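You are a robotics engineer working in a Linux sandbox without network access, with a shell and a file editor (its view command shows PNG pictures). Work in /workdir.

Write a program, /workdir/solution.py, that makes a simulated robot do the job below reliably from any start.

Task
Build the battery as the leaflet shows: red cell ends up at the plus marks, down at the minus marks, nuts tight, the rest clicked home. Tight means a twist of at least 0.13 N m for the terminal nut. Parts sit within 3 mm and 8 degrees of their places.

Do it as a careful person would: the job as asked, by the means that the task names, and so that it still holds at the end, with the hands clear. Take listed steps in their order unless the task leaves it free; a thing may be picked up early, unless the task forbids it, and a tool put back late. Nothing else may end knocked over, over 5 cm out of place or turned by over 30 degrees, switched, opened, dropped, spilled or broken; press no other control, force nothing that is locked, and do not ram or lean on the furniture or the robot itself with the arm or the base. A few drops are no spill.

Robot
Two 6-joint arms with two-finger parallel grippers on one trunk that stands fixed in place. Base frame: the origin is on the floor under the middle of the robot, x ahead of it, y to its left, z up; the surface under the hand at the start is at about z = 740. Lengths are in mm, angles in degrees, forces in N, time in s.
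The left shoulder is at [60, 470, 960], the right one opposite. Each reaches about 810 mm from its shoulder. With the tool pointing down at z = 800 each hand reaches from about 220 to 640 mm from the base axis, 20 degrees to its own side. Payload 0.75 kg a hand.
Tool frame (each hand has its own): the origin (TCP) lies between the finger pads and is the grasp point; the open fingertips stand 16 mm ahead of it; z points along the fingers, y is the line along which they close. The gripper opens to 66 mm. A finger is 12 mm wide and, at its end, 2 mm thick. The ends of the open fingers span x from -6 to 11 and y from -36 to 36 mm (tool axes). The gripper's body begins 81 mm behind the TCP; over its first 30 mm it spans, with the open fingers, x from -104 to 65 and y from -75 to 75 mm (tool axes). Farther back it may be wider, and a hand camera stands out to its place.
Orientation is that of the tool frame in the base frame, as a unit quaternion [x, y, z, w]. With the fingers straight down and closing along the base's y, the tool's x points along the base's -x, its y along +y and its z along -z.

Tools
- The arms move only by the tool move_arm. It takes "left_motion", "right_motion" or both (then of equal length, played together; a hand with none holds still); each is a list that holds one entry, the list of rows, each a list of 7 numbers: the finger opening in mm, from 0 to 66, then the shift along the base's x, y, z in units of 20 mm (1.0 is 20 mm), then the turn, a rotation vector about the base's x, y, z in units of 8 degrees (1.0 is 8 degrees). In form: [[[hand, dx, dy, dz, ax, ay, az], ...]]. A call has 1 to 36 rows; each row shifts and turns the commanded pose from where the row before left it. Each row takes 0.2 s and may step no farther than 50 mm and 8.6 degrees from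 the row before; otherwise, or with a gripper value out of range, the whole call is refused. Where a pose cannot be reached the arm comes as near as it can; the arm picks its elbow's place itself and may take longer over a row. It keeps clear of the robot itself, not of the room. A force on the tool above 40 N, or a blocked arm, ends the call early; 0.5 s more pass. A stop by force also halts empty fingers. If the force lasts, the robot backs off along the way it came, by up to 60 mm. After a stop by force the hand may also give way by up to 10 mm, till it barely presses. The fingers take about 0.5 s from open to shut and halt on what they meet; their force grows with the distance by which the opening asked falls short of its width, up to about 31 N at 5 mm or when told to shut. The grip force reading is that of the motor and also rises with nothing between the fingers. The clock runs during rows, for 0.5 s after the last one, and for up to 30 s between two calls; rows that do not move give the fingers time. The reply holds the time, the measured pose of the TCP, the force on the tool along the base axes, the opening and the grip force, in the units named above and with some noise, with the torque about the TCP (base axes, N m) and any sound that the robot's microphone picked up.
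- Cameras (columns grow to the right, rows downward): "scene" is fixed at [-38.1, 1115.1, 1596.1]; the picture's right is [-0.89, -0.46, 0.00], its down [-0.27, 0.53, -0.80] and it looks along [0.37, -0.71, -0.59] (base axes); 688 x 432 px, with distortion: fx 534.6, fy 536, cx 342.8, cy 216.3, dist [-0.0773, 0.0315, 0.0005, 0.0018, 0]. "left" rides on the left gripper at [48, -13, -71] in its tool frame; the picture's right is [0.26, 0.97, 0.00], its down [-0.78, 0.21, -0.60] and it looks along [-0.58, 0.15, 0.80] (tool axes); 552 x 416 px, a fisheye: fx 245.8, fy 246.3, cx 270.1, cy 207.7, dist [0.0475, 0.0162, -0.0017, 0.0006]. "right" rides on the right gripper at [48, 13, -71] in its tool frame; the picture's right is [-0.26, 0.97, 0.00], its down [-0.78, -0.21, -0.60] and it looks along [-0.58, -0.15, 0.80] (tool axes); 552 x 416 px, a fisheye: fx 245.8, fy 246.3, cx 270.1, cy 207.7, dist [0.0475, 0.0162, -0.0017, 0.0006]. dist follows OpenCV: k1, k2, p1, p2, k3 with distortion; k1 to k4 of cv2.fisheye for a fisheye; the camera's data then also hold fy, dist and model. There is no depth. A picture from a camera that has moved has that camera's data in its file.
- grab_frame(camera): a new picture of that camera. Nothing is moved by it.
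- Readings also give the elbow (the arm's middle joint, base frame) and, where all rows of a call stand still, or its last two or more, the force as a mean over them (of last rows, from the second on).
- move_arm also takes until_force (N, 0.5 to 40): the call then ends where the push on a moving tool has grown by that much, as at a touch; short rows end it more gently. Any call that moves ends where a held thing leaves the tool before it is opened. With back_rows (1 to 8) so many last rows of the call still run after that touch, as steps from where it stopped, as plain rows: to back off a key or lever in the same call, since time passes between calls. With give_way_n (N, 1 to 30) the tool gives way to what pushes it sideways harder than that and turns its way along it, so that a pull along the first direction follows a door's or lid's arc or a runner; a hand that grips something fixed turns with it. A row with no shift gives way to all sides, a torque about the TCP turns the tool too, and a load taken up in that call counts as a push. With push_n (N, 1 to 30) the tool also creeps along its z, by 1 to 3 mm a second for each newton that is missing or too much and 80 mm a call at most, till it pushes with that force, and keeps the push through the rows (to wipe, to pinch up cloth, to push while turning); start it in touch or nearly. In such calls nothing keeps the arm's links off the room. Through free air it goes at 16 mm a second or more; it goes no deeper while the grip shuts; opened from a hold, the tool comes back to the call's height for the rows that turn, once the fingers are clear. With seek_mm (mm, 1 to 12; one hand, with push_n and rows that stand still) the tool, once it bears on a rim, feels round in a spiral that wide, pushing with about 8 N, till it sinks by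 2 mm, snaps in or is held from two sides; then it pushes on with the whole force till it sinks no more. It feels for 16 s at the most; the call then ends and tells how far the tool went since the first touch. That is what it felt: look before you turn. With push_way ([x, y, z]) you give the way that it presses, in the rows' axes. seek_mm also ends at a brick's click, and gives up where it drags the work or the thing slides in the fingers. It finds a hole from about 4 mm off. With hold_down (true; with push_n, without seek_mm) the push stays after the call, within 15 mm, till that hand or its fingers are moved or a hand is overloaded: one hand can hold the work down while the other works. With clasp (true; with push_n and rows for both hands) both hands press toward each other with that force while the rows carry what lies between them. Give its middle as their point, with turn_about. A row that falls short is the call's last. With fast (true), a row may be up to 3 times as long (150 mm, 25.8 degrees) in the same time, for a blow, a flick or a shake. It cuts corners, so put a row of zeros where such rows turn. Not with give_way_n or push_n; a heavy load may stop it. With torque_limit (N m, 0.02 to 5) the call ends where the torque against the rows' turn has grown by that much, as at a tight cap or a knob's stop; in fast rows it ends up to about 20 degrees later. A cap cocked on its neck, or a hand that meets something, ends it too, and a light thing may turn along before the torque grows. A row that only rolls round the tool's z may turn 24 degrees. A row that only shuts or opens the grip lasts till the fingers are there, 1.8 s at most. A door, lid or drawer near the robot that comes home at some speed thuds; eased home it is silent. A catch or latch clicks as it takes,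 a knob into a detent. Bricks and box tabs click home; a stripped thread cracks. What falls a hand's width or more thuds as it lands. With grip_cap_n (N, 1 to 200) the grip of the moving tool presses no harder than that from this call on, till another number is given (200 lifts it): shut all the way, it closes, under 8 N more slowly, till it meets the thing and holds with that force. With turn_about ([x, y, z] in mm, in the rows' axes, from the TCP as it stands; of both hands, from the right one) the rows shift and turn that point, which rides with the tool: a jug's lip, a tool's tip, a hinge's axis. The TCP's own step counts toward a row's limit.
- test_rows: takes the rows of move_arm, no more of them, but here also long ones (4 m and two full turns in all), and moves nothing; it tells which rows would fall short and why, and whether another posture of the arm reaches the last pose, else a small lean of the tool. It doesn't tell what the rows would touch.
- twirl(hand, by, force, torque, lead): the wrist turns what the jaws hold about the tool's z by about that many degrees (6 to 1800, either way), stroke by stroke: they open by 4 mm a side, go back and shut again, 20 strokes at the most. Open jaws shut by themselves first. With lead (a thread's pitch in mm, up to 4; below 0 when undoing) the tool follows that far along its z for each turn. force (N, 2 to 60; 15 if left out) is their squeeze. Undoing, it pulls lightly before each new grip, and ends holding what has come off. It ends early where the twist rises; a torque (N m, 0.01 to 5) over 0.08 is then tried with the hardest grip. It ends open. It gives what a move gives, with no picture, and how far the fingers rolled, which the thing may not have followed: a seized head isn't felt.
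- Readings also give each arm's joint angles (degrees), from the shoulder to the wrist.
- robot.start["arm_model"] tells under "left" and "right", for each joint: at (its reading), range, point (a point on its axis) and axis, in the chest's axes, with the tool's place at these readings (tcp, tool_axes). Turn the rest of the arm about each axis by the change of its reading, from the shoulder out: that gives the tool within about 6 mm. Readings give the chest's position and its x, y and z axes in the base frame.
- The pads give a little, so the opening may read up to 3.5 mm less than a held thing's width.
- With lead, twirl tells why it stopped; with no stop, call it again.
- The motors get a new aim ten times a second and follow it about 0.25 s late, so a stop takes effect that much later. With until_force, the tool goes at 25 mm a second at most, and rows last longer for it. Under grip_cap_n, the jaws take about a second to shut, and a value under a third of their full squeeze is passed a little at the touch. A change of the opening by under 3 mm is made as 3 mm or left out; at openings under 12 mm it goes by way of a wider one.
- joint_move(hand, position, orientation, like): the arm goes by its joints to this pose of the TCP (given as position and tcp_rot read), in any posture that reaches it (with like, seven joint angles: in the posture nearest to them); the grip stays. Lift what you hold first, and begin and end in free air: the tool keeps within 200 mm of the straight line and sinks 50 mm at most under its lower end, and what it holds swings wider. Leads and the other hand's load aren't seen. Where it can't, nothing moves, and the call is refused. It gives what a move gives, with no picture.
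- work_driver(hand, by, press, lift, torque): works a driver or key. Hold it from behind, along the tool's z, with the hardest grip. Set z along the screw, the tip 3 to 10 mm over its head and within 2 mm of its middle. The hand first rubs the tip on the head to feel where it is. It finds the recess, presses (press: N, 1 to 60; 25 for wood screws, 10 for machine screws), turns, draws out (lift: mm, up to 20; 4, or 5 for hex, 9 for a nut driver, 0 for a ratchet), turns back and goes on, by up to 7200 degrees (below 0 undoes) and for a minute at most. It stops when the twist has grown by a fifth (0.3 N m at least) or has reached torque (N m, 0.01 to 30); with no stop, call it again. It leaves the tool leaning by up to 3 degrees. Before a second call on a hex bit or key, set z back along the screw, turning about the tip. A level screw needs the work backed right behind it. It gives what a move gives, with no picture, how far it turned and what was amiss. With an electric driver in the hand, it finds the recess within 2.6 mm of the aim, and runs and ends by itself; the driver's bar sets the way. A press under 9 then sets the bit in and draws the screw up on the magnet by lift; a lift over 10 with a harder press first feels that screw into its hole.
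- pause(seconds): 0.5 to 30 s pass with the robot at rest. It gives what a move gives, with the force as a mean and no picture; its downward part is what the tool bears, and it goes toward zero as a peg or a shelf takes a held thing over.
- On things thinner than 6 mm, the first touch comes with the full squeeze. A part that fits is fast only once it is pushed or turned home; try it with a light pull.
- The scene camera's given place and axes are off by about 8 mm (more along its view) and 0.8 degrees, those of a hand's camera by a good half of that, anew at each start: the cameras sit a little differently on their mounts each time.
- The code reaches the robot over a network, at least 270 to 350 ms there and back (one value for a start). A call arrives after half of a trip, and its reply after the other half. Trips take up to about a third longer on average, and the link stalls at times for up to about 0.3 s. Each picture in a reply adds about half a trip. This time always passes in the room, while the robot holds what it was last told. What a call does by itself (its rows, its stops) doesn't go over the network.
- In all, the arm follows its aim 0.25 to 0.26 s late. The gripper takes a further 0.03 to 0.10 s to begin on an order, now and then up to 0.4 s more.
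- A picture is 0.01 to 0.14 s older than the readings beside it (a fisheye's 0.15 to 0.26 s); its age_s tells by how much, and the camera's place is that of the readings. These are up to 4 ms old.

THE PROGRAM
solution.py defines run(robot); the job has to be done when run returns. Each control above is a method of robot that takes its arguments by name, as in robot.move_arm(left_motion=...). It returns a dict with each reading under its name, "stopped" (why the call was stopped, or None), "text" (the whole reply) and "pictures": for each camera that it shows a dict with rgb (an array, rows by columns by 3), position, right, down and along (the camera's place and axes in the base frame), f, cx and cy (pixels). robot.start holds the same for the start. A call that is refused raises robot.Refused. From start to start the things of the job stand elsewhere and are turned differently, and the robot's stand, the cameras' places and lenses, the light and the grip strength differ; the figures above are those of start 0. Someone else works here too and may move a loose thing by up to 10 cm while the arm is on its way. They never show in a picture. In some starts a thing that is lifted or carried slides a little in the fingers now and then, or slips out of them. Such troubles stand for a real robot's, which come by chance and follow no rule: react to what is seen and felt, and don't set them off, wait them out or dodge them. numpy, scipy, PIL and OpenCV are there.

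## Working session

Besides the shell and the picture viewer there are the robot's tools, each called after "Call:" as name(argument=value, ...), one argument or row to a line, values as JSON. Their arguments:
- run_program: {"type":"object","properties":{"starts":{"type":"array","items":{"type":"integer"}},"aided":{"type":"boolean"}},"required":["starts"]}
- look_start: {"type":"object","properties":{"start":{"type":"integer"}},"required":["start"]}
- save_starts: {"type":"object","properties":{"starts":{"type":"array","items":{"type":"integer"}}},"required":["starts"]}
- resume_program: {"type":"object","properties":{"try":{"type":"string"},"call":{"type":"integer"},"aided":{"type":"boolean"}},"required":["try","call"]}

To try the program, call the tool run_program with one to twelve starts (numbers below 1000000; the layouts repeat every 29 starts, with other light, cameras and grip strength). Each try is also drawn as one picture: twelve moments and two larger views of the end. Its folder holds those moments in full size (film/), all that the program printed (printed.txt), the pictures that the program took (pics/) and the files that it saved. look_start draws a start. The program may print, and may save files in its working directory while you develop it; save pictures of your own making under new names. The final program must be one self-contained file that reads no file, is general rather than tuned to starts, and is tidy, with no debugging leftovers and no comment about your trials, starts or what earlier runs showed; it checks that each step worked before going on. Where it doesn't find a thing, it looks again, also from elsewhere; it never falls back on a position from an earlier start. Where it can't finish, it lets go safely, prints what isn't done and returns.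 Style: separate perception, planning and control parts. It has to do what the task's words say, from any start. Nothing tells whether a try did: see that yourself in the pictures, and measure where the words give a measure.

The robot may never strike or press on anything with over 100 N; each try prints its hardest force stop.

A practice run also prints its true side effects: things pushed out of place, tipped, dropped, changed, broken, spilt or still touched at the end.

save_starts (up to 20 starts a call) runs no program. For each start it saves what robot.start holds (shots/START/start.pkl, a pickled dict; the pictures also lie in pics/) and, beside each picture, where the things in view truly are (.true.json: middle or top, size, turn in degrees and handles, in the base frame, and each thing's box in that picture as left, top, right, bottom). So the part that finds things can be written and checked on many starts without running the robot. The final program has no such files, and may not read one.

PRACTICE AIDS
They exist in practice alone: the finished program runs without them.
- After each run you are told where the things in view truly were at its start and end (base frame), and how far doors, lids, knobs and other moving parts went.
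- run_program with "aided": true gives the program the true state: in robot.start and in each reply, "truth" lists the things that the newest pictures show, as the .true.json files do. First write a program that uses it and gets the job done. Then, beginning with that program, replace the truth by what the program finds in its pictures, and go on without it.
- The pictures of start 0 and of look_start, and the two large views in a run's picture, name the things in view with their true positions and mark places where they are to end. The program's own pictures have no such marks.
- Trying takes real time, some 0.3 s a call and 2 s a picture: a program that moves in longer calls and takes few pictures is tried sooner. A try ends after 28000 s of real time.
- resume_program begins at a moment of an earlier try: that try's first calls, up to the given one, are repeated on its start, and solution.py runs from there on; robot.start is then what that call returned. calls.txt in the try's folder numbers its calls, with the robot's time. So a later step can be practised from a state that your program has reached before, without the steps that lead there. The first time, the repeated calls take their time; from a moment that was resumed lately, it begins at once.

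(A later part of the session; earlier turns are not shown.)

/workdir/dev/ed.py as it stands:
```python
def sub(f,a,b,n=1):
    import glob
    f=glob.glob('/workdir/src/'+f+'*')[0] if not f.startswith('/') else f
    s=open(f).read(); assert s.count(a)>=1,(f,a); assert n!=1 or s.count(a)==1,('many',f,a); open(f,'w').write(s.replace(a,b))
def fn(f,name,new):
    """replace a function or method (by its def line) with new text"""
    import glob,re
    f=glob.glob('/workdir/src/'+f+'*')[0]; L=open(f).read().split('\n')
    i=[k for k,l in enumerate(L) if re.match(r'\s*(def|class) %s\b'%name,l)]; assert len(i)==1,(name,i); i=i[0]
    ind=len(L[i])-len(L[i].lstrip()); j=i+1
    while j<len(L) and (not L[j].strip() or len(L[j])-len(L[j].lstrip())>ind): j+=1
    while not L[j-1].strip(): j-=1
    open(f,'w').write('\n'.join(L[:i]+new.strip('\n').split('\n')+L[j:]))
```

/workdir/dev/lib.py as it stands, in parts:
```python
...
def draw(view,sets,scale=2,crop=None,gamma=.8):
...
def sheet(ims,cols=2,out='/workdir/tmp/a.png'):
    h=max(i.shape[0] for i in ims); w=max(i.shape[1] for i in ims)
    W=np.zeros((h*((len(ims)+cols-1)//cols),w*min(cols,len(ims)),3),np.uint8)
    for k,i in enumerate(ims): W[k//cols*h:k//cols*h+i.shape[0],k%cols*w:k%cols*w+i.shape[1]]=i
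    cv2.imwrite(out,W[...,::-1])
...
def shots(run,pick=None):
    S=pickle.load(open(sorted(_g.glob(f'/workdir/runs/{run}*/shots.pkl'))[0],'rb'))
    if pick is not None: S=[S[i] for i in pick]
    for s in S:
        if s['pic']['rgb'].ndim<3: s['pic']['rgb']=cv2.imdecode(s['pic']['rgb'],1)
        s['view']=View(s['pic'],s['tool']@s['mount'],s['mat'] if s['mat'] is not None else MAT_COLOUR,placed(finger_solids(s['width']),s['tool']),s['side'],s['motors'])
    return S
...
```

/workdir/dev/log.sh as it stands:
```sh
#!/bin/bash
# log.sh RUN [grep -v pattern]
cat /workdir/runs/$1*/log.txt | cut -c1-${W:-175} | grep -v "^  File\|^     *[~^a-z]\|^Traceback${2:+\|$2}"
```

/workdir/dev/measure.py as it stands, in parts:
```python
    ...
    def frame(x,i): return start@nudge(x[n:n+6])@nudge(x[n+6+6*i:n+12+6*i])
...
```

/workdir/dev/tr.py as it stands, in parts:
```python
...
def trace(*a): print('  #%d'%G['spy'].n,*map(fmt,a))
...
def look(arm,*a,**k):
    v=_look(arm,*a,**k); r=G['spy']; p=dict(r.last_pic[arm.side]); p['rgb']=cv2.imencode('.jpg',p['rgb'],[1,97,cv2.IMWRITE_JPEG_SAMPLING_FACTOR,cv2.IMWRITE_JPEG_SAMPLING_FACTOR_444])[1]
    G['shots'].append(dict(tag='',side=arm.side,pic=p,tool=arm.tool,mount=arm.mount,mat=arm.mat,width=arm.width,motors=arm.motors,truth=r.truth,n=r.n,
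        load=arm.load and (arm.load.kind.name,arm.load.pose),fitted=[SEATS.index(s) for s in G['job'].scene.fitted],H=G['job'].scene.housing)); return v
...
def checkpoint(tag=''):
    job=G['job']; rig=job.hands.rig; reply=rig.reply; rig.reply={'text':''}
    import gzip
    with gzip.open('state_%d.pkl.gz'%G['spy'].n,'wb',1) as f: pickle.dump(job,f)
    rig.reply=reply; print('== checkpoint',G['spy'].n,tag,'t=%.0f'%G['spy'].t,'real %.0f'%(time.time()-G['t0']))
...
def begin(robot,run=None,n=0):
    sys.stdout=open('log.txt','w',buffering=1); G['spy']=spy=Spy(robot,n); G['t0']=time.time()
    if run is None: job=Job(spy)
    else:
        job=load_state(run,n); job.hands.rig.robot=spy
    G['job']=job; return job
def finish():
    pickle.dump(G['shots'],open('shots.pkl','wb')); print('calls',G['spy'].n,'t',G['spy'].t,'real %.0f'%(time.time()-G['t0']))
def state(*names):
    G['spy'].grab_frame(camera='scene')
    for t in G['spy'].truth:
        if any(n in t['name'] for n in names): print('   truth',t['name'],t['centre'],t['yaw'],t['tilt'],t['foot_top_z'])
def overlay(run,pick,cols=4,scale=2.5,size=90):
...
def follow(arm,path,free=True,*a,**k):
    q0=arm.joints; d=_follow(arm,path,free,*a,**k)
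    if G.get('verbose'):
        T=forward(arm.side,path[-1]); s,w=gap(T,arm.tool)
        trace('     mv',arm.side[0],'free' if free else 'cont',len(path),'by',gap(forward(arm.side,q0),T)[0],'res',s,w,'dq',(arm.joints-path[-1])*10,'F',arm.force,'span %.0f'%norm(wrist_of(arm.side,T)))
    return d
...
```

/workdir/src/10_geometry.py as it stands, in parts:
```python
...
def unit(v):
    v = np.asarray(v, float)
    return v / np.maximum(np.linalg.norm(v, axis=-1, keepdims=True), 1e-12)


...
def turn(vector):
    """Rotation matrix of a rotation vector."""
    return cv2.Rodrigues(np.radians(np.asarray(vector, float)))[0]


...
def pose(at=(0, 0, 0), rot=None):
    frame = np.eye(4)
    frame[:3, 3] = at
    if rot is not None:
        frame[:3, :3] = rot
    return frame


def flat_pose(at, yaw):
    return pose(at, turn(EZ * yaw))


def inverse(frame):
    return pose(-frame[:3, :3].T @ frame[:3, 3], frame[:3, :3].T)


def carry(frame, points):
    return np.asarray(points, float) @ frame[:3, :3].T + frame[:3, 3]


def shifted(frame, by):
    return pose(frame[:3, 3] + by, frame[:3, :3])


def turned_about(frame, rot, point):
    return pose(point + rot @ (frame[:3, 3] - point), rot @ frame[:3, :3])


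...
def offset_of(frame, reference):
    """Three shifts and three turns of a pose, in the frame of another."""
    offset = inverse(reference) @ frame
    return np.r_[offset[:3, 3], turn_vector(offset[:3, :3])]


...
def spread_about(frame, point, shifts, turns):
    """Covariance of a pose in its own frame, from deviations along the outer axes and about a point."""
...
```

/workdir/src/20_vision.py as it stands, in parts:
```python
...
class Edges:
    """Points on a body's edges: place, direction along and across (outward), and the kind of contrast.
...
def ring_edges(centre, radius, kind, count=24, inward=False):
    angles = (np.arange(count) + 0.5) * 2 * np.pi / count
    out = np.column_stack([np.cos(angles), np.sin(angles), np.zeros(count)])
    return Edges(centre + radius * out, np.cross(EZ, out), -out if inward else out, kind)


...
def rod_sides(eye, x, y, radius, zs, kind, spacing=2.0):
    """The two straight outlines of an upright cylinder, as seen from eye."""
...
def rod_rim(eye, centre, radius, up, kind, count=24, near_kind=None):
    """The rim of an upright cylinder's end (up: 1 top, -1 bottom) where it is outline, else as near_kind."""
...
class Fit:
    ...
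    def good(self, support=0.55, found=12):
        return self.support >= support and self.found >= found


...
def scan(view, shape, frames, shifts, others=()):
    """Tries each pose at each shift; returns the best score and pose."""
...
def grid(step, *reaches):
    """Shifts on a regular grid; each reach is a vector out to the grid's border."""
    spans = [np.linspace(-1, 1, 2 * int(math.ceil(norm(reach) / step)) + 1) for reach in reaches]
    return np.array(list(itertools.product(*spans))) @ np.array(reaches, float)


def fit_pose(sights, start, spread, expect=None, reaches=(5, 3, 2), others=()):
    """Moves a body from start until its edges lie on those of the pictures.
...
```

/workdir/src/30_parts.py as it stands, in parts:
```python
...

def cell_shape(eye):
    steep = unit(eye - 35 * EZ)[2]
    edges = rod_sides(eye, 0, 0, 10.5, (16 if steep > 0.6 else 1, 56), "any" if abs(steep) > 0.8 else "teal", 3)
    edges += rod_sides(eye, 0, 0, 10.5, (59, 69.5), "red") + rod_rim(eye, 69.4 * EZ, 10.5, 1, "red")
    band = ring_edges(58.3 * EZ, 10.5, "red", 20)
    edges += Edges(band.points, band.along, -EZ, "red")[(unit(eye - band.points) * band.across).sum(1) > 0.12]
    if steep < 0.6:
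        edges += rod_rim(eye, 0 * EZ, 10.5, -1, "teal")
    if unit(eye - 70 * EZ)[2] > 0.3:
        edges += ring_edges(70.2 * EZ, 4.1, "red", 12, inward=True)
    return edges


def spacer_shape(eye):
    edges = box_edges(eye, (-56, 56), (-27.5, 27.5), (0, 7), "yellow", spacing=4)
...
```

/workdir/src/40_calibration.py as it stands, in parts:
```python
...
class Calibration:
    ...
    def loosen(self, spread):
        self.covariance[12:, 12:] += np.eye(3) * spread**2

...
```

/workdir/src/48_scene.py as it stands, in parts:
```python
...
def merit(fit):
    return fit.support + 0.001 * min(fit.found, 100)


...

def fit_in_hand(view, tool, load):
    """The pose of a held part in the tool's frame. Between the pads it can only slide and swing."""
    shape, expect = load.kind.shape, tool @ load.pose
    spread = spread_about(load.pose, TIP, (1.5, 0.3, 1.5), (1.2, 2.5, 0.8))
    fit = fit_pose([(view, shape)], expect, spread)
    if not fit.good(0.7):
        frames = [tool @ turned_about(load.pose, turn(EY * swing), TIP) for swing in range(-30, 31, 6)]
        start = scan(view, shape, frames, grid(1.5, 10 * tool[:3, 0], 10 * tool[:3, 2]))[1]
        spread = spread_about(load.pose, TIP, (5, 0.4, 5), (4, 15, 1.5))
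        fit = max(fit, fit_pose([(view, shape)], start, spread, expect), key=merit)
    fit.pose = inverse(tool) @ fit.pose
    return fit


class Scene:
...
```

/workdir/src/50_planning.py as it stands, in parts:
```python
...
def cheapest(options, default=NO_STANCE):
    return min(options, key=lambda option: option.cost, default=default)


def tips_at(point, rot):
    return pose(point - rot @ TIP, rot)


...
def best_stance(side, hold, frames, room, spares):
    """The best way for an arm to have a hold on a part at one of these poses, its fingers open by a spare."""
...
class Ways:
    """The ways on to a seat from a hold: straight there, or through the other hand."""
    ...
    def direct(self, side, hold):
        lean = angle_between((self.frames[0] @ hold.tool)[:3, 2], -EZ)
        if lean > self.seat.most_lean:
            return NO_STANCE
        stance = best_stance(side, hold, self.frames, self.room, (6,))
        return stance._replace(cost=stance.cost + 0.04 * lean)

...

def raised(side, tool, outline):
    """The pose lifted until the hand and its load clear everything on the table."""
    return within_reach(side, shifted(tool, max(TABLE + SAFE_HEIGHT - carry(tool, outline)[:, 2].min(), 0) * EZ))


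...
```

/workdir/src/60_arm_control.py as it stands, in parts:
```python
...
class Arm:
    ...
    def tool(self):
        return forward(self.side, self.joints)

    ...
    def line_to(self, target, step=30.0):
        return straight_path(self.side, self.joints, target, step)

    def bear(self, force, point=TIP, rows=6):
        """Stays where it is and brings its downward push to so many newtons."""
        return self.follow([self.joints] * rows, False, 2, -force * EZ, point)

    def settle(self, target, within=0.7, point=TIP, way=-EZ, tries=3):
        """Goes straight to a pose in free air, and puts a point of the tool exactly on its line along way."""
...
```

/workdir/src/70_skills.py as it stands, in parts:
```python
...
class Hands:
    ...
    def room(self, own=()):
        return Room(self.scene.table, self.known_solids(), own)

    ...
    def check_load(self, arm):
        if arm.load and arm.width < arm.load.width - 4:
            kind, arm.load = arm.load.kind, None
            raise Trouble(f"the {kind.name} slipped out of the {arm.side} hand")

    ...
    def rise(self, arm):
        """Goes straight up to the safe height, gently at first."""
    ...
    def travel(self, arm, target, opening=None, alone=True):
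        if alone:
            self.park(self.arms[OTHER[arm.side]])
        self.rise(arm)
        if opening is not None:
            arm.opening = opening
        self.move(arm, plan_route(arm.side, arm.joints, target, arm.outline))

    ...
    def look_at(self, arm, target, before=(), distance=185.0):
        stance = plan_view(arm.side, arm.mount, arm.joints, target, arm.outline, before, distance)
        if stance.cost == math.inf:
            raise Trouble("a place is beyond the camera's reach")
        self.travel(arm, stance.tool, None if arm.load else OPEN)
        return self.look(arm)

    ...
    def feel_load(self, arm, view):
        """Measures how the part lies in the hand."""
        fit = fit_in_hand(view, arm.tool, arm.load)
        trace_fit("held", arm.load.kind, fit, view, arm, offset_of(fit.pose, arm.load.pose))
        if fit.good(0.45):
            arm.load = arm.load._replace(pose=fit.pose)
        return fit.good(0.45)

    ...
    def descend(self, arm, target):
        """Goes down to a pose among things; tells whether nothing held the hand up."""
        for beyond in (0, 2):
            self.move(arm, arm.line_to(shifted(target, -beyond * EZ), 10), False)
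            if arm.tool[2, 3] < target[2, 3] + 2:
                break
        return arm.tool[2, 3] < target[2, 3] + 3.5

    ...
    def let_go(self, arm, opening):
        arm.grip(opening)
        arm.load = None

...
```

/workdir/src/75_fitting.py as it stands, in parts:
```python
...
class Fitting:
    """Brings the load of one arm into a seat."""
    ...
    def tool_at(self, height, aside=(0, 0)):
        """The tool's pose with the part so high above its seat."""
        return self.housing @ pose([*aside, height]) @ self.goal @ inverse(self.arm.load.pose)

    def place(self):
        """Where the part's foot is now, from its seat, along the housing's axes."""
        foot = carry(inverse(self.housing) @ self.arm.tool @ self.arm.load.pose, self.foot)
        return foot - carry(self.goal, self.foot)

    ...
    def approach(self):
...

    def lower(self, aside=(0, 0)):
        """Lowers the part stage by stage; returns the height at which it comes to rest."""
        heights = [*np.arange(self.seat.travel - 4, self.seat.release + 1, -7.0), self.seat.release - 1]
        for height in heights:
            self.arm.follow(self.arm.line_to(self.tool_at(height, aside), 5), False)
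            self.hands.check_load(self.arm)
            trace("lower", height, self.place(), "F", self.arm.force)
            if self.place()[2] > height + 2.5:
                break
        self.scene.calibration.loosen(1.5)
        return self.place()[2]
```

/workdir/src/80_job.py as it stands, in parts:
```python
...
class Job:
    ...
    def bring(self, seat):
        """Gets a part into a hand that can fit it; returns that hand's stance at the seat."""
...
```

```bash
cd /workdir; dev/log.sh 023 | head -60
```

```text
  #232 look cell s0 sup 0.91 40 [491.1 302.3 777.4] err [-4.9 2.3 -1.6] tilt 0/0 
  #234 again cell s1 sup 0.93 40 [491.4 302.3 778.0] err [-4.6 2.3 -1.0] tilt 0/0 
  #234 pick 7.9 left 35 [0.0 -0.0 -1.0]
  #236 hover cell s2 sup 0.93 40 [491.0 302.4 778.1] err [-5.0 2.4 -0.9] tilt 1/0 
  #239 grip 19.5 21 [0.8 -0.6 1.8 0.0 0.1 -0.1]
  #241 held cell s3 sup 0.87 34 [491.3 302.3 890.3] err [-5.7 2.3 -1.7] tilt 0/1 [0.6 -0.2 0.1 -0.3 -0.3 0.0]
  #241 ways inf 8.1 10.0
  #243 held cell s4 sup 0.84 31 [367.2 -0.3 972.5] err [-3.8 -0.3 0.5] tilt 90/90 [0.4 0.5 -0.4 0.4 -0.4 0.0]
  #247 offered cell s5 sup 0.89 31 [362.7 2.1 972.4] err [-8.3 2.1 2.4] tilt 90/89 [-4.8 -0.1 2.5 -0.3 0.5 0.0]
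  #249 offered cell s6 sup 0.68 27 [361.9 2.6 971.6] err [-8.1 2.6 1.6] tilt 90/89 [-0.8 0.7 0.5 -0.1 -0.0 -0.0]
  #254 grip 19.8 21 [-1.3 -0.4 -0.4 -0.1 -0.2 -0.1]
  #258 held cell s7 sup 0.63 26 [363.1 4.5 971.0] err [-7.9 3.5 1.0] tilt 90/90 [0.8 -0.1 0.8 -0.4 0.4 0.0]
== checkpoint 258 brought t=532 real 37
  #260 held cell s8 sup 0.67 28 [252.4 18.3 891.8] err [-3.6 1.3 -0.2] tilt 179/179 [0.8 0.2 1.0 0.1 -1.0 -0.0]
  #260 housing right 0.92 295 [1.3 0.7 0.1 0.3 -0.0 -0.0] H [266.7 -32.3 -88.8] off [-0.5 -0.5 0.2 1.6 1.6 -0.6]
  #262 held cell s9 sup 0.51 21 [250.8 14.4 828.5] err [-4.2 0.4 1.5] tilt 179/179 [-0.8 -0.1 -0.9 0.3 -0.7 -0.0]
  #262 aim housing s9 sup 0.86 235 [266.3 -31.6 786.6] err [-3.7 1.4 0.6] tilt 1/0 yaw -0.0 [-0.6 -0.3 0.6 0.2 -0.5 -0.2]
  #262 aim [3.3 -2.1 49.4] [-0.3 0.9 0.2]
  #266 held cell s10 sup 0.49 20 [251.3 17.2 821.0] err [-3.7 1.2 1.0] tilt 179/180 [-0.5 -0.1 -0.3 -0.4 1.6 0.0]
  #266 aim housing s10 sup 0.83 223 [266.4 -31.9 786.1] err [-3.6 1.1 0.1] tilt 1/0 yaw -0.1 [0.5 0.2 -0.5 0.2 -0.3 -0.0]
  #266 aim [-0.6 -0.5 42.6] [1.2 -0.8 -0.1]
  #268 held cell s11 sup 0.55 22 [251.8 17.2 823.4] err [-4.2 0.2 1.4] tilt 179/179 [-0.2 -0.0 -0.2 -0.0 0.1 0.0]
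  #268 aim housing s11 sup 0.84 224 [266.5 -31.9 785.9] err [-3.5 1.1 -0.1] tilt 1/0 yaw 0.0 [-0.0 0.2 -0.2 0.2 0.1 0.1]
  #268 aim [-0.1 -0.4 45.2] [0.2 0.1 -0.1]
  #269 lower 36.0 [-1.5 1.2 41.3] F [-0.1 0.5 7.1]
== checkpoint 271 fitted t=554 real 52
  #274 look cell s12 sup 0.88 38 [439.5 302.4 776.5] err [-4.5 2.4 -2.5] tilt 1/0 
  #276 again cell s13 sup 0.89 39 [439.0 302.5 777.5] err [-5.0 2.5 -1.5] tilt 0/0 
  #276 pick 8.4 left 35 [-0.0 0.0 -1.0]
  #278 hover cell s14 sup 0.93 40 [439.0 302.3 778.1] err [-5.0 2.3 -0.9] tilt 1/0 
  #281 grip 20.1 21 [1.8 0.5 1.9 -0.3 0.4 0.4]
  #283 held cell s15 sup 0.87 33 [439.0 302.7 888.6] err [-5.0 2.7 -0.4] tilt 1/1 [1.4 -1.2 0.1 -1.0 -0.9 0.0]
  #283 ways inf 8.6 10.0
  #285 held cell s16 sup 0.87 33 [367.9 0.8 972.6] err [-4.1 -0.2 0.6] tilt 90/90 [-0.6 0.5 -0.3 0.5 0.5 0.0]
  #290 offered cell s17 sup 0.68 26 [363.4 4.1 971.2] err [-7.6 3.1 1.2] tilt 90/90 [-3.0 3.4 3.3 -0.2 -0.2 0.0]
  #293 offered cell s18 sup 0.57 24 [363.6 5.0 970.9] err [-7.4 4.0 0.9] tilt 90/90 [0.4 0.2 0.9 0.1 -0.2 0.0]
  #296 grip 19.5 21 [-0.7 0.0 0.3 0.0 -0.2 0.0]
  #300 held cell s19 sup 0.53 20 [364.6 5.7 971.0] err [-6.4 3.7 1.0] tilt 90/90 [0.1 -0.0 -0.0 -0.4 0.4 -0.0]
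== checkpoint 300 brought t=617 real 90
  #302 held cell s20 sup 0.67 26 [276.2 18.7 894.7] err [-3.8 0.7 -0.3] tilt 179/179 [-0.3 0.3 -0.1 -0.1 -0.0 -0.0]
  #302 housing right 0.86 258 [-0.5 -1.0 0.2 -0.3 0.1 -0.1] H [266.3 -31.9 -89.0] off [-0.5 -0.4 0.2 1.5 1.6 -0.5]
  #304 held cell s21 sup 0.41 16 [278.4 17.1 826.5] err [-3.6 1.1 1.5] tilt 177/179 [-0.9 0.5 -0.7 0.9 2.8 0.0]
  #304 aim housing s21 sup 0.74 162 [266.6 -30.2 786.7] err [-3.4 2.8 0.7] tilt 0/0 yaw 0.2 [-1.6 0.5 0.5 0.0 0.1 0.1]
  #304 aim [1.0 -0.2 46.0] [-0.1 -0.2 -0.1]
  #308 held cell s22 sup 0.36 20 [265.2 30.3 830.4] err [-16.8 14.3 8.4] tilt 142/179 [2.6 -2.3 -1.4 -26.6 -27.1 -0.4]
  #308 aim housing s22 sup 0.79 166 [265.9 -31.3 786.1] err [-4.1 1.7 0.1] tilt 0/0 yaw 0.1 [1.2 -0.7 -0.6 0.1 -0.1 -0.1]
  #308 aim [0.2 0.2 42.4] [-0.1 0.1 -0.1]
  #309 lower 36.0 [-0.0 0.8 36.2] F [0.5 1.6 2.1]
  #310 lower 29.0 [-0.4 0.7 31.2] F [0.0 1.6 2.3]
  #311 lower 22.0 [-0.2 0.6 23.5] F [0.2 0.4 1.3]
  #312 lower 13 [-0.4 0.6 15.6] F [0.5 1.3 1.9]
== checkpoint 314 fitted t=643 real 117
  #317 look cell s23 sup 0.95 42 [490.6 352.6 777.4] err [-5.4 2.6 -1.6] tilt 1/0 
  #319 again cell s24 sup 0.95 42 [490.7 352.5 777.5] err [-5.3 2.5 -1.5] tilt 0/0 
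  #319 pick 7.8 left 35 [-0.0 0.0 -1.0]
  #321 hover cell s25 sup 0.93 40 [490.7 352.6 778.1] err [-5.3 2.6 -0.9] tilt 0/0 
  #324 grip 19.5 21 [1.2 0.1 3.3 -0.0 0.1 0.1]
  #326 held cell s26 sup 0.97 36 [488.3 353.5 887.1] err [-5.7 2.5 0.1] tilt 2/0 [-1.2 -0.1 0.2 -0.2 1.1 0.0]
  #326 ways inf 8.1 10.0
  #329 held cell s27 sup 0.84 31 [369.1 1.6 974.1] err [-3.9 -0.4 0.1] tilt 90/90 [0.8 -0.2 -0.4 -0.2 -0.7 -0.0]
```

```bash
cd /workdir; python3 - <<'E'
import sys; sys.path.insert(0,'/workdir/dev')
from tr import *
overlay('023',[4,6,7,8,9,21],3,2.0,100)
E
```

```text
(no output)
```

View /workdir/tmp/a.png

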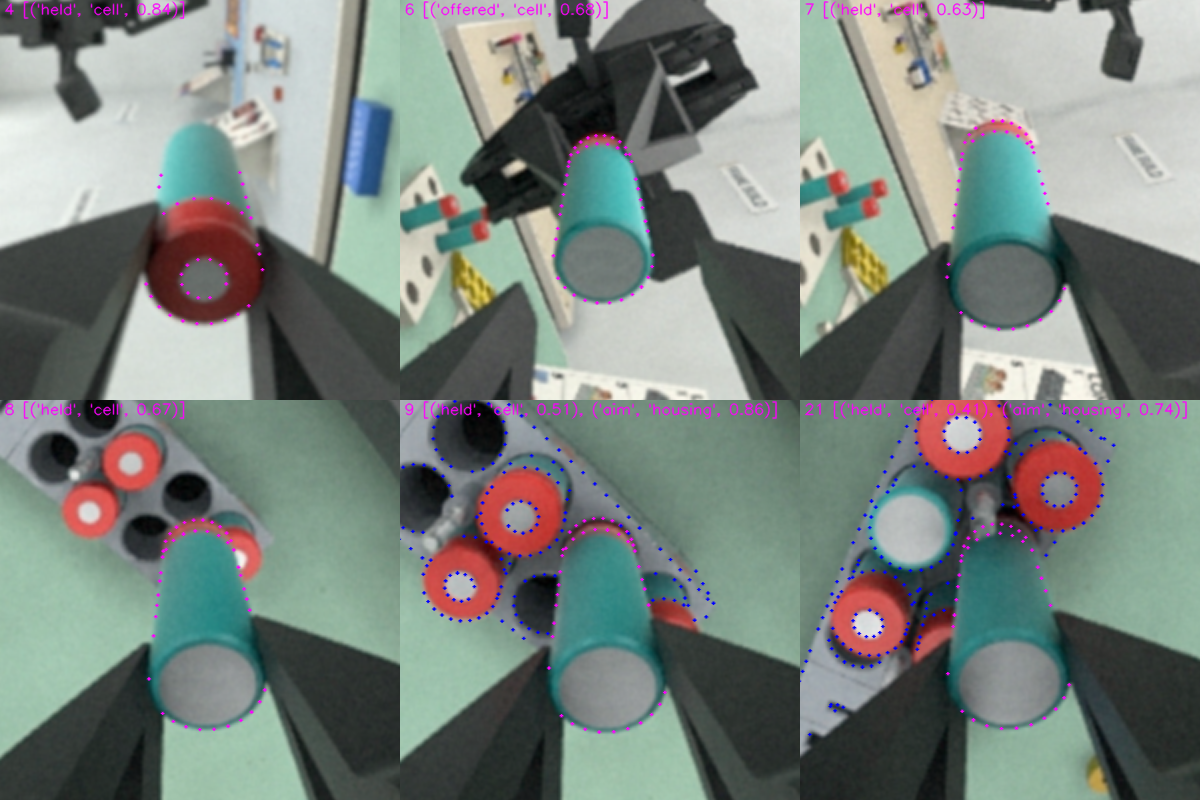

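```bash
cd /workdir/dev; python3 - <<'E'
from ed import *
fn('30_','cell_shape','''
def cell_shape(eye):
    steep = unit(eye - 35 * EZ)[2]
    edges = rod_sides(eye, 0, 0, 10.5, (8, 56), "any" if abs(steep) > 0.8 else "teal", 3)
    edges += rod_sides(eye, 0, 0, 10.5, (59, 69.5), "red") + rod_rim(eye, 69.4 * EZ, 10.5, 1, "red")
    edges += rod_rim(eye, 0.4 * EZ, 10.5, -1, "any" if steep < -0.3 else "teal", 18)
    band = ring_edges(58.3 * EZ, 10.5, "red", 20)
    edges += Edges(band.points, band.along, -EZ, "red")[(unit(eye - band.points) * band.across).sum(1) > 0.12]
    if unit(eye - 70 * EZ)[2] > 0.3:
        edges += ring_edges(70.2 * EZ, 4.1, "red", 12, inward=True)
    if unit(eye)[2] < -0.3:
        edges += ring_edges(0 * EZ, 9.2, "bright", 24)
    return edges
''')
fn('48_','fit_in_hand','''
def fit_in_hand(view, tool, load):
    """The pose of a held part in the tool's frame. Between the pads it can only slide and swing."""
    shape, expect = load.kind.shape, tool @ load.pose
    spread = spread_about(load.pose, TIP, (1.5, 0.3, 1.5), (1.0, 2.0, 0.8))
    fit = fit_pose([(view, shape)], expect, spread)
    if not fit.good(0.75):
        frames = [tool @ turned_about(load.pose, turn(EY * swing), TIP) for swing in range(-30, 31, 6)]
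        start = scan(view, shape, frames, grid(1.5, 10 * tool[:3, 0], 10 * tool[:3, 2]))[1]
        slid = fit_pose([(view, shape)], start, spread_about(load.pose, TIP, (5, 0.4, 5), (2, 15, 1.5)), expect)
        fit = slid if merit(slid) > merit(fit) + 0.12 else fit
    fit.pose = inverse(tool) @ fit.pose
    return fit
''')
fn('75_','lower','''
    def lower(self, aside=(0, 0)):
        """Lowers the part stage by stage until it is at its depth or stalls; returns its height then."""
        stalls = 0
        while stalls < 3 and self.place()[2] > self.seat.release + 1.5:
            height = self.place()[2]
            goal = max(height - (4 if stalls else 8), self.seat.release - 1.5)
            self.arm.follow(self.arm.line_to(self.tool_at(goal, aside), 5), False)
            self.hands.check_load(self.arm)
            trace("lower", goal, self.place(), "F", self.arm.force)
            stalls = stalls + 1 if self.place()[2] > (height + goal) / 2 else 0
        self.scene.calibration.loosen(1.5)
        return self.place()[2]
''')
sub('50_','''def raised(side, tool, outline):''','''def plan_touch(point, room, sides=SIDES):
    """The best stance for the shut fingertips on a point, from above."""
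    frames = [flat_pose(point + 4 * EZ, yaw) for yaw in range(0, 360, 15)]
    holds = [Hold(tips_at(0 * EZ, turn(EY * lean) @ DOWN), 0, 0.05 * abs(lean)) for lean in (0, -15, 15, -30, 30, -45, 45)]
    stance = cheapest(best_stance(side, hold, frames, room, (0,)) for side in sides for hold in holds)
    return stance._replace(tool=shifted(stance.tool, -4 * EZ)) if stance.side else stance


def raised(side, tool, outline):''')
E
python3 - <<'E'
import sys; sys.path.insert(0,'/workdir/dev')
from tr import *
S=shots('023'); sup=[]
for i,s in enumerate(S):
    if s['load'] and s['load'][0]=='cell':
        f=fit_in_hand(s['view'],s['tool'],Load(CELL,s['load'][1],20)); sup.append('%d:%.2f'%(i,f.support))
print(sup)
s=S[9]; v=s['view']; F=s['tool']@s['load'][1]
for r in (8.8,9,9.2,9.4,9.6):
    sh=lambda eye: ring_edges(0*EZ,r,'bright',24)+rod_sides(eye,0,0,10.5,(8,56),'teal')
    f=fit_pose([(v,sh)],F,[1,1,1,.5,.5,.5]); print(r,f.support,offset_of(f.pose,F))
E
cd ..; cat > solution.py <<'E'
import sys; sys.path.insert(0,'/workdir/dev')
from tr import *
def run(robot):
  job=begin(robot,'023',403); H=job.hands
  try:
    for seat in (SEATS[1],SEATS[5]):
        p=carry(job.scene.housing,[*seat.pose[:2,3],74]); st=plan_touch(p,H.room()); arm=job.arms[st.side]
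        H.travel(arm,shifted(st.tool,12*EZ),0); arm.settle(shifted(st.tool,6*EZ)); H.descend(arm,shifted(st.tool,-1*EZ))
        for f in (0,5,10,20,30,0):
            arm.bear(f); trace('bear',f,carry(arm.tool,TIP)-p,arm.force)
        H.rise(arm)
    seat=SEATS[8]
    st=job.bring(seat); checkpoint('brought')
    F=Fitting(job.hands,seat,st); F.approach(); F.aim(); checkpoint('aimed'); F.lower(); arm=F.arm; state('spacer')
    for f in (5,10,15,20,25,30,0):
        arm.bear(f,carry(arm.load.pose,F.foot)); trace('bear',f,F.place(),arm.force)
    job.hands.let_go(arm,st.opening); job.hands.rise(arm); job.scene.fitted.append(seat); checkpoint('fitted'); state('spacer','housing')
    H.look_at(arm,carry(job.scene.housing,[BLOCK_MIDDLE,0,70]))
  except Exception: traceback.print_exc(file=sys.stdout)
  finally: finish()
E
ls runs/023*/state*
```

```text
['3:0.74', '4:0.80', '7:0.63', '8:0.85', '9:0.76', '10:0.66', '11:0.74', '15:0.87', '16:0.81', '19:0.70', '20:0.82', '21:0.63', '22:0.65', '26:0.81', '27:0.83', '30:0.74', '31:0.80', '32:0.71', '33:0.69', '37:0.86', '38:0.84', '41:0.78', '42:0.78', '43:0.78', '44:0.74', '45:0.71']
8.8 0.6842105263157895 [ 0.58  0.08 -0.06  0.45 -0.04 -0.  ]
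9 0.868421052631579 [ 0.96  0.16  0.47  0.52  0.01 -0.  ]
9.2 0.8421052631578947 [1.32 0.21 0.93 0.48 0.   0.  ]
9.4 0.6052631578947368 [ 1.3  -0.07  0.67  0.32 -0.04  0.  ]
9.6 0.5945945945945946 [ 0.56 -0.46  0.53  0.17  0.12  0.  ]
runs/023_start25/state_258.pkl.gz
runs/023_start25/state_271.pkl.gz
runs/023_start25/state_300.pkl.gz
runs/023_start25/state_314.pkl.gz
runs/023_start25/state_342.pkl.gz
runs/023_start25/state_356.pkl.gz
runs/023_start25/state_385.pkl.gz
runs/023_start25/state_403.pkl.gz
```

Call:
resume_program(
  try="023_start25",
  call=403,
  aided=true,
)

```text
start 25: the program ran to its end; ended at 962 s after 66 calls; force stops 0; side effects: none; picture: runs/024_start25/film.png
truly, at the start (base frame, mm): battery housing middle [383.0, 101.0, 786.0], turned 170.0 degrees; battery cell middle [476.0, 463.0, 775.0], turned -38.0 degrees; battery cell middle [366.0, 320.0, 775.0], turned -148.0 degrees; battery cell middle [444.0, 300.0, 779.0], turned -90.0 degrees; battery cell middle [602.0, 119.0, 775.0], turned 85.0 degrees; battery cell middle [496.0, 400.0, 779.0], turned -90.0 degrees; battery cell middle [496.0, 350.0, 779.0], turned -90.0 degrees; battery cell middle [496.0, 300.0, 779.0], turned -90.0 degrees; battery cell middle [572.0, 75.0, 775.0], turned 132.0 degrees; cell spacer middle [592.0, 414.0, 746.0], turned 31.0 degrees; copper contact disc middle [498.0, -9.0, 746.0], turned -165.0 degrees; copper contact disc middle [421.0, -377.0, 746.0], turned 65.0 degrees; terminal nut middle [398.0, -69.0, 747.0], turned -89.0 degrees; terminal nut middle [423.0, -129.0, 761.0], turned 166.0 degrees; battery cover middle [329.0, -69.0, 755.0], turned -71.0 degrees; balance board middle [500.0, -257.0, 762.0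], turned -90.0 degrees
truly, at the end (base frame, mm): battery housing middle [270.0, -33.0, 786.0], turned -89.0 degrees; battery cell middle [257.0, -13.0, 779.0], turned -103.0 degrees; battery cell middle [281.0, -12.0, 779.0], turned -75.0 degrees; battery cell middle [281.0, 17.0, 779.0], turned 1.0 degrees; battery cell middle [281.0, 42.0, 779.0], turned 11.0 degrees; battery cell middle [283.0, -37.0, 779.0], turned -133.0 degrees; battery cell middle [257.0, -38.0, 779.0], turned 151.0 degrees; battery cell middle [256.0, 16.0, 779.0], turned 150.0 degrees; battery cell middle [255.0, 42.0, 779.0], turned 166.0 degrees; cell spacer middle [269.0, 2.0, 810.0], turned -88.0 degrees; copper contact disc middle [498.0, -9.0, 746.0], turned -165.0 degrees; copper contact disc middle [421.0, -377.0, 746.0], turned 65.0 degrees; terminal nut middle [398.0, -69.0, 747.0], turned -89.0 degrees; terminal nut middle [423.0, -129.0, 761.0], turned 166.0 degrees; battery cover middle [495.0, -469.0, 755.0], turned -179.0 degrees; balance board middle [500.0, -257.0, 762.0], turned -90.0 degrees
```

```bash
cd /workdir; dev/log.sh 024 | head -70
```

```text
  #408 bear 0 [0.4 -0.4 0.9] [1.3 -0.8 6.9]
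  #409 bear 5 [0.2 -0.1 0.8] [0.3 0.6 9.3]
  #410 bear 10 [0.3 -0.4 0.7] [1.8 -2.8 15.2]
  #411 bear 20 [-0.2 -0.1 0.5] [0.2 -0.0 23.1]
  #412 bear 30 [-0.3 -0.0 0.4] [0.8 -0.9 32.3]
  #413 bear 0 [-0.2 0.4 0.9] [0.0 1.0 4.9]
  #421 bear 0 [0.8 0.5 1.0] [0.1 0.6 5.2]
  #422 bear 5 [0.7 0.5 1.0] [2.1 -4.2 9.7]
  #423 bear 10 [0.6 0.8 0.9] [0.5 -0.7 12.5]
  #424 bear 20 [0.6 0.6 0.7] [2.4 -4.3 22.3]
  #425 bear 30 [0.3 0.9 0.6] [0.6 0.3 30.2]
  #426 bear 0 [0.6 0.6 1.1] [1.1 -1.9 5.8]
  #429 look spacer s0 sup 0.79 131 [586.1 416.9 748.2] err [-5.9 2.9 2.2] tilt 0/0 yaw -0.7 
  #431 again spacer s1 sup 0.81 133 [586.9 417.0 747.8] err [-5.1 3.0 1.8] tilt 0/0 yaw -0.7 
  #431 pick 0.2 left 66.0 [0.0 -0.0 -1.0]
  #433 hover spacer s2 sup 0.83 137 [586.1 416.1 748.5] err [-5.9 2.1 2.5] tilt 0/0 yaw -0.8 
  #436 grip 54.3 55 [-1.4 -1.4 0.4 0.2 -0.2 -0.2]
  #438 held spacer s3 sup 0.97 141 [587.8 415.4 859.3] err [-6.2 2.4 1.3] tilt 1/0 yaw -0.4 [1.5 -0.0 0.2 0.3 0.1 -0.9]
== checkpoint 438 brought t=907 real 52
  #441 held spacer s4 sup 0.97 141 [329.9 0.9 869.5] err [-3.1 0.9 2.5] tilt 1/1 yaw -0.4 [0.0 -0.0 -0.0 0.0 -0.1 -0.0]
  #441 housing left 0.74 179 [-1.4 -0.5 -0.5 0.5 -0.2 0.1] H [266.5 -30.9 -88.8] off [0.5 -0.1 0.0 -0.4 1.8 -2.7]
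  #443 held spacer s5 sup 0.95 139 [264.4 7.9 845.5] err [-2.6 0.9 3.5] tilt 0/0 yaw -0.5 [-0.0 0.0 0.0 -0.1 -0.1 -0.0]
  #443 aim housing s5 sup 0.00 0 [266.3 -30.6 785.7] err [-3.7 2.4 -0.3] tilt 0/0 yaw 0.2 [0.0 0.0 0.0 0.0 0.0 0.0]
  #443 aim [-3.7 -0.6 33.4] [0.4 0.1 -0.7]
  #447 held spacer s6 sup 0.93 136 [264.9 5.0 840.4] err [-3.1 2.0 2.4] tilt 0/0 yaw -0.1 [-0.1 -0.0 0.1 -0.2 0.1 -0.0]
  #447 aim housing s6 sup 0.00 0 [266.3 -30.6 785.7] err [-3.7 2.4 -0.3] tilt 0/0 yaw 0.2 [0.0 0.0 0.0 0.0 0.0 0.0]
  #447 aim [-0.8 -0.2 28.4] [0.4 0.0 -0.3]
  #450 held spacer s7 sup 0.92 134 [264.9 4.2 842.2] err [-3.1 1.2 2.2] tilt 0/1 yaw 0.2 [0.0 0.0 -0.0 0.0 0.0 0.0]
  #450 aim housing s7 sup 0.00 0 [266.3 -30.6 785.7] err [-3.7 2.4 -0.3] tilt 0/0 yaw 0.2 [0.0 0.0 0.0 0.0 0.0 0.0]
  #450 aim [-0.0 -0.2 30.1] [0.1 0.1 0.0]
== checkpoint 450 aimed t=926 real 70
  #451 lower 22.1 [0.6 0.3 25.2] F [0.3 0.1 2.2]
  #452 lower 17.2 [0.9 0.5 19.2] F [0.1 0.6 1.3]
  #453 lower 11.2 [0.5 0.1 13.8] F [-0.4 -1.5 1.9]
  #454 lower 5.8 [1.2 0.4 8.6] F [-0.3 -0.9 1.4]
  #455 lower 0.6 [1.2 0.5 3.4] F [0.0 -0.3 1.4]
  #456 lower -1.5 [0.6 0.6 1.1] F [0.3 -1.0 5.6]
   truth cell spacer [269.0, 2.0, 811.0] -89.0 1 [803.0, 818.0]
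  #458 bear 5 [0.8 0.8 0.6] [1.8 -4.7 9.0]
  #459 bear 10 [0.8 0.8 0.5] [-0.2 -0.5 10.8]
  #460 bear 15 [0.8 0.7 0.5] [-0.5 0.5 15.2]
  #461 bear 20 [0.9 0.5 0.3] [-0.4 -0.7 19.6]
  #462 bear 25 [0.7 0.5 0.1] [-0.6 0.2 23.2]
  #463 bear 30 [0.6 0.6 -0.4] [-0.6 0.6 26.8]
  #464 bear 0 [0.3 0.9 -0.1] [-2.7 4.5 0.6]
== checkpoint 466 fitted t=958 real 100
   truth battery housing [270.0, -33.0, 786.0] -89.0 0 [740.0, 832.0]
   truth cell spacer [269.0, 2.0, 810.0] -88.0 0 [804.0, 817.0]
calls 469 t 961.0 real 104
```

```bash
cd /workdir; ls tmp | head -60; python3 - <<'E'
import sys; sys.path.insert(0,'/workdir/dev')
from tr import *
S=shots('024'); 
sheet([draw(S[i]['view'],[],1.15,None,1) for i in (7,8)],2)
E
```

```text
a.png
b.png
bot.py
c1.py
e1.py
e2.py
e3.py
f1.py
f2.py
h1.py
h2.py
hposes.pkl
k1.py
k2.py
k3.py
m1.py
m2.py
m3.py
m4.py
mounts.pkl
o1.py
o2.py
o3.py
o4.py
reach.py
s1.py
t1.py
t2.py
t3.py
tab.py
```

View /workdir/tmp/a.png

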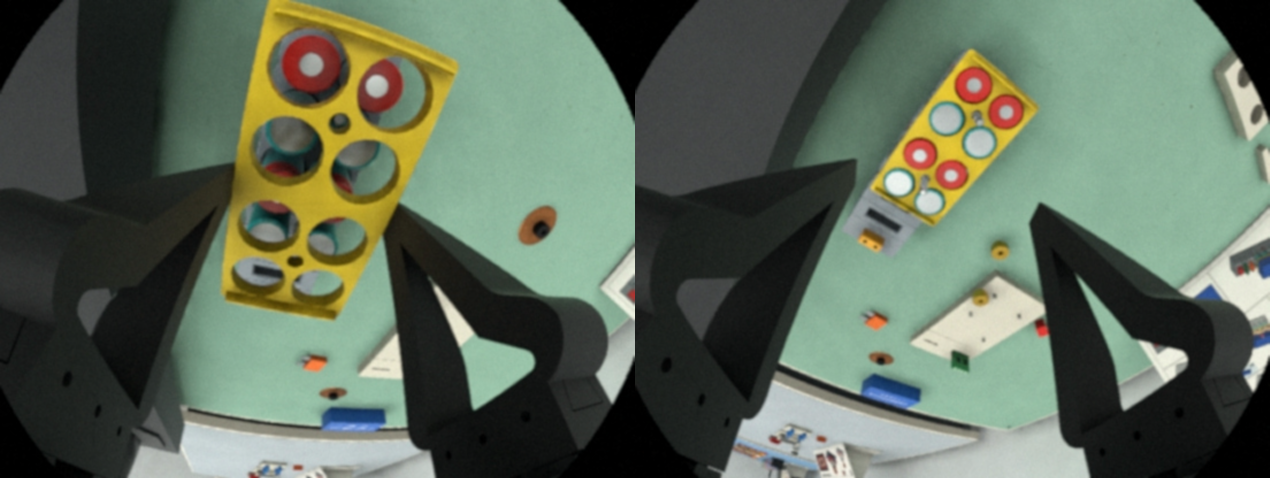

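```bash
cd /workdir; cat > solution.py <<'E'
import sys; sys.path.insert(0,'/workdir/dev')
from tr import *
def run(robot):
  job=begin(robot,'024',450); H=job.hands
  try:
    seat=SEATS[8]; arm=job.arms['left']
    st=Ways(seat,job.scene.housing,H.room()).direct('left',arm.hold)
    F=Fitting(job.hands,seat,st); F.lower(); 
    for f in (10,20,30,36):
        arm.bear(f,carry(arm.load.pose,F.foot)); trace('bear',f,F.place(),arm.force)
    print(H.rig.reply['text']); print(H.rig.reply.keys())
    arm.bear(0); state('spacer')
    for f in (-2,-4,-6):
        arm.bear(f,carry(arm.load.pose,F.foot)); trace('bear',f,F.place(),arm.force)
        if F.place()[2]>6: break
    state('spacer','housing'); F.lower(); arm.bear(15); arm.bear(0)
    job.hands.let_go(arm,st.opening); job.hands.rise(arm); job.scene.fitted.append(seat); checkpoint('fitted'); state('spacer','housing')
    for y in (160,250,340):
        rot=turn(EY*-45)@DOWN
        H.travel(arm,pose([640,y,960],rot)); arm.look()
  except Exception: traceback.print_exc(file=sys.stdout)
  finally: finish()
E
```

```text
(no output)
```

Call:
resume_program(
  try="024_start25",
  call=450,
  aided=true,
)

```text
start 25: the program ran to its end; ended at 973 s after 25 calls; force stops 0; side effects: none; picture: runs/025_start25/film.png
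truly, at the start (base frame, mm): battery housing middle [383.0, 101.0, 786.0], turned 170.0 degrees; battery cell middle [476.0, 463.0, 775.0], turned -38.0 degrees; battery cell middle [366.0, 320.0, 775.0], turned -148.0 degrees; battery cell middle [444.0, 300.0, 779.0], turned -90.0 degrees; battery cell middle [602.0, 119.0, 775.0], turned 85.0 degrees; battery cell middle [496.0, 400.0, 779.0], turned -90.0 degrees; battery cell middle [496.0, 350.0, 779.0], turned -90.0 degrees; battery cell middle [496.0, 300.0, 779.0], turned -90.0 degrees; battery cell middle [572.0, 75.0, 775.0], turned 132.0 degrees; cell spacer middle [592.0, 414.0, 746.0], turned 31.0 degrees; copper contact disc middle [498.0, -9.0, 746.0], turned -165.0 degrees; copper contact disc middle [421.0, -377.0, 746.0], turned 65.0 degrees; terminal nut middle [398.0, -69.0, 747.0], turned -89.0 degrees; terminal nut middle [423.0, -129.0, 761.0], turned 166.0 degrees; battery cover middle [329.0, -69.0, 755.0], turned -71.0 degrees; balance board middle [500.0, -257.0, 762.0], turned -90.0 degrees
truly, at the end (base frame, mm): battery housing middle [269.0, -30.0, 786.0], turned -88.0 degrees; battery cell middle [280.0, 20.0, 779.0], turned 1.0 degrees; battery cell middle [279.0, 45.0, 779.0], turned 12.0 degrees; battery cell middle [282.0, -34.0, 779.0], turned -133.0 degrees; battery cell middle [254.0, 19.0, 779.0], turned 151.0 degrees; battery cell middle [254.0, 45.0, 779.0], turned 167.0 degrees; cell spacer middle [268.0, 5.0, 810.0], turned -88.0 degrees; copper contact disc middle [498.0, -9.0, 746.0], turned -165.0 degrees; copper contact disc middle [421.0, -377.0, 746.0], turned 65.0 degrees; terminal nut middle [398.0, -69.0, 747.0], turned -89.0 degrees; terminal nut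 middle [423.0, -129.0, 761.0], turned 166.0 degrees; battery cover middle [495.0, -469.0, 755.0], turned -179.0 degrees; balance board middle [500.0, -257.0, 762.0], turned -90.0 degrees; blade fuse middle [352.0, -275.0, 744.0], turned 174.0 degrees; socket cap middle [558.0, -136.0, 748.0], turned 65.0 degrees; spacer rest middle [590.0, 305.0, 746.0], turned -90.0 degrees
```

```bash
cd /workdir; dev/log.sh 025 | head -70; python3 - <<'E'
import sys; sys.path.insert(0,'/workdir/dev')
from tr import *
S=shots('025'); 
sheet([draw(S[i]['view'],[],2.4,None,1) for i in (1,)],2)
E
```

```text
  #451 lower 21.7 [1.5 -0.0 27.0] F [-2.4 4.5 4.4]
  #452 lower 23.0 [1.4 0.1 26.9] F [-2.6 4.0 2.0]
  #453 lower 22.9 [1.4 0.2 26.9] F [-2.3 5.2 2.0]
  #454 bear 10 [-0.7 -0.5 19.3] [-0.2 -0.1 1.4]
  #455 bear 20 [-1.7 -0.9 10.5] [1.6 -5.3 3.6]
  #456 bear 30 [-4.3 -2.3 0.2] [2.4 -6.1 9.6]
  #457 bear 36 [-4.2 -2.2 -0.2] [0.6 -3.3 24.4]
t: 940.7
left_position: [263.5, -2.7, 821.4]
left_tcp_rot: [0.713, 0.702, -0.005, 0.011]
left_force: [0.1, -2.8, 23.9]
left_mean force: [0.64, -3.27, 24.38]
left_moment: [0.2, 0.08, -0.02]
left_grip_width: 54.3
left_gripper_force: 32.8
left_joint angles: [66.7, 40.3, 0.0, 75.2, 0.1, 63.2, -24.3]
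left_elbow: [155.0, 249.8, 1149.9]
right_position: [338.3, -399.9, 976.8]
right_tcp_rot: [-0.002, 1.0, -0.007, 0.019]
right_force: [0.6, 0.1, 0.3]
right_mean force: [0.54, 0.34, 0.24]
right_moment: [-0.02, 0.01, -0.02]
right_grip_width: 27.0
right_gripper_force: 0.1
right_joint angles: [15.0, -12.4, 0.0, 119.7, -1.4, 70.8, 15.2]
right_elbow: [53.8, -471.9, 1266.0]
left joints allow a turn about the tool's z of: [150.0, -200.0]
chest position: [-0.2, 0.1, 960.0]
chest axes: [[1.0, 0.0, 0.0002], [0.0, 1.0, 0.0], [-0.0002, 0.0, 1.0]]
dict_keys(['stopped', 'text', 't', 'left_position', 'left_tcp_rot', 'left_force', 'left_mean force', 'left_moment', 'left_grip_width', 'left_gripper_force', 'left_joint angles
   truth cell spacer [268.0, 5.0, 812.0] -88.0 0 [806.0, 819.0]
  #460 bear -2 [-2.8 -0.9 2.8] [-0.2 0.2 -3.0]
  #461 bear -4 [-2.3 -0.5 5.4] [-1.1 1.8 -3.0]
  #462 bear -6 [-2.5 -0.6 7.0] [-0.1 0.9 -3.4]
   truth battery housing [269.0, -30.0, 786.0] -88.0 0 [740.0, 832.0]
   truth cell spacer [268.0, 5.0, 818.0] -88.0 0 [811.0, 824.0]
  #464 lower -1.0 [-1.9 -0.8 -0.3] F [-1.0 5.1 4.4]
== checkpoint 468 fitted t=962 real 39
   truth battery housing [269.0, -30.0, 786.0] -88.0 0 [740.0, 832.0]
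   truth cell spacer [268.0, 5.0, 810.0] -88.0 0 [804.0, 817.0]
calls 475 t 972.4 real 46
```

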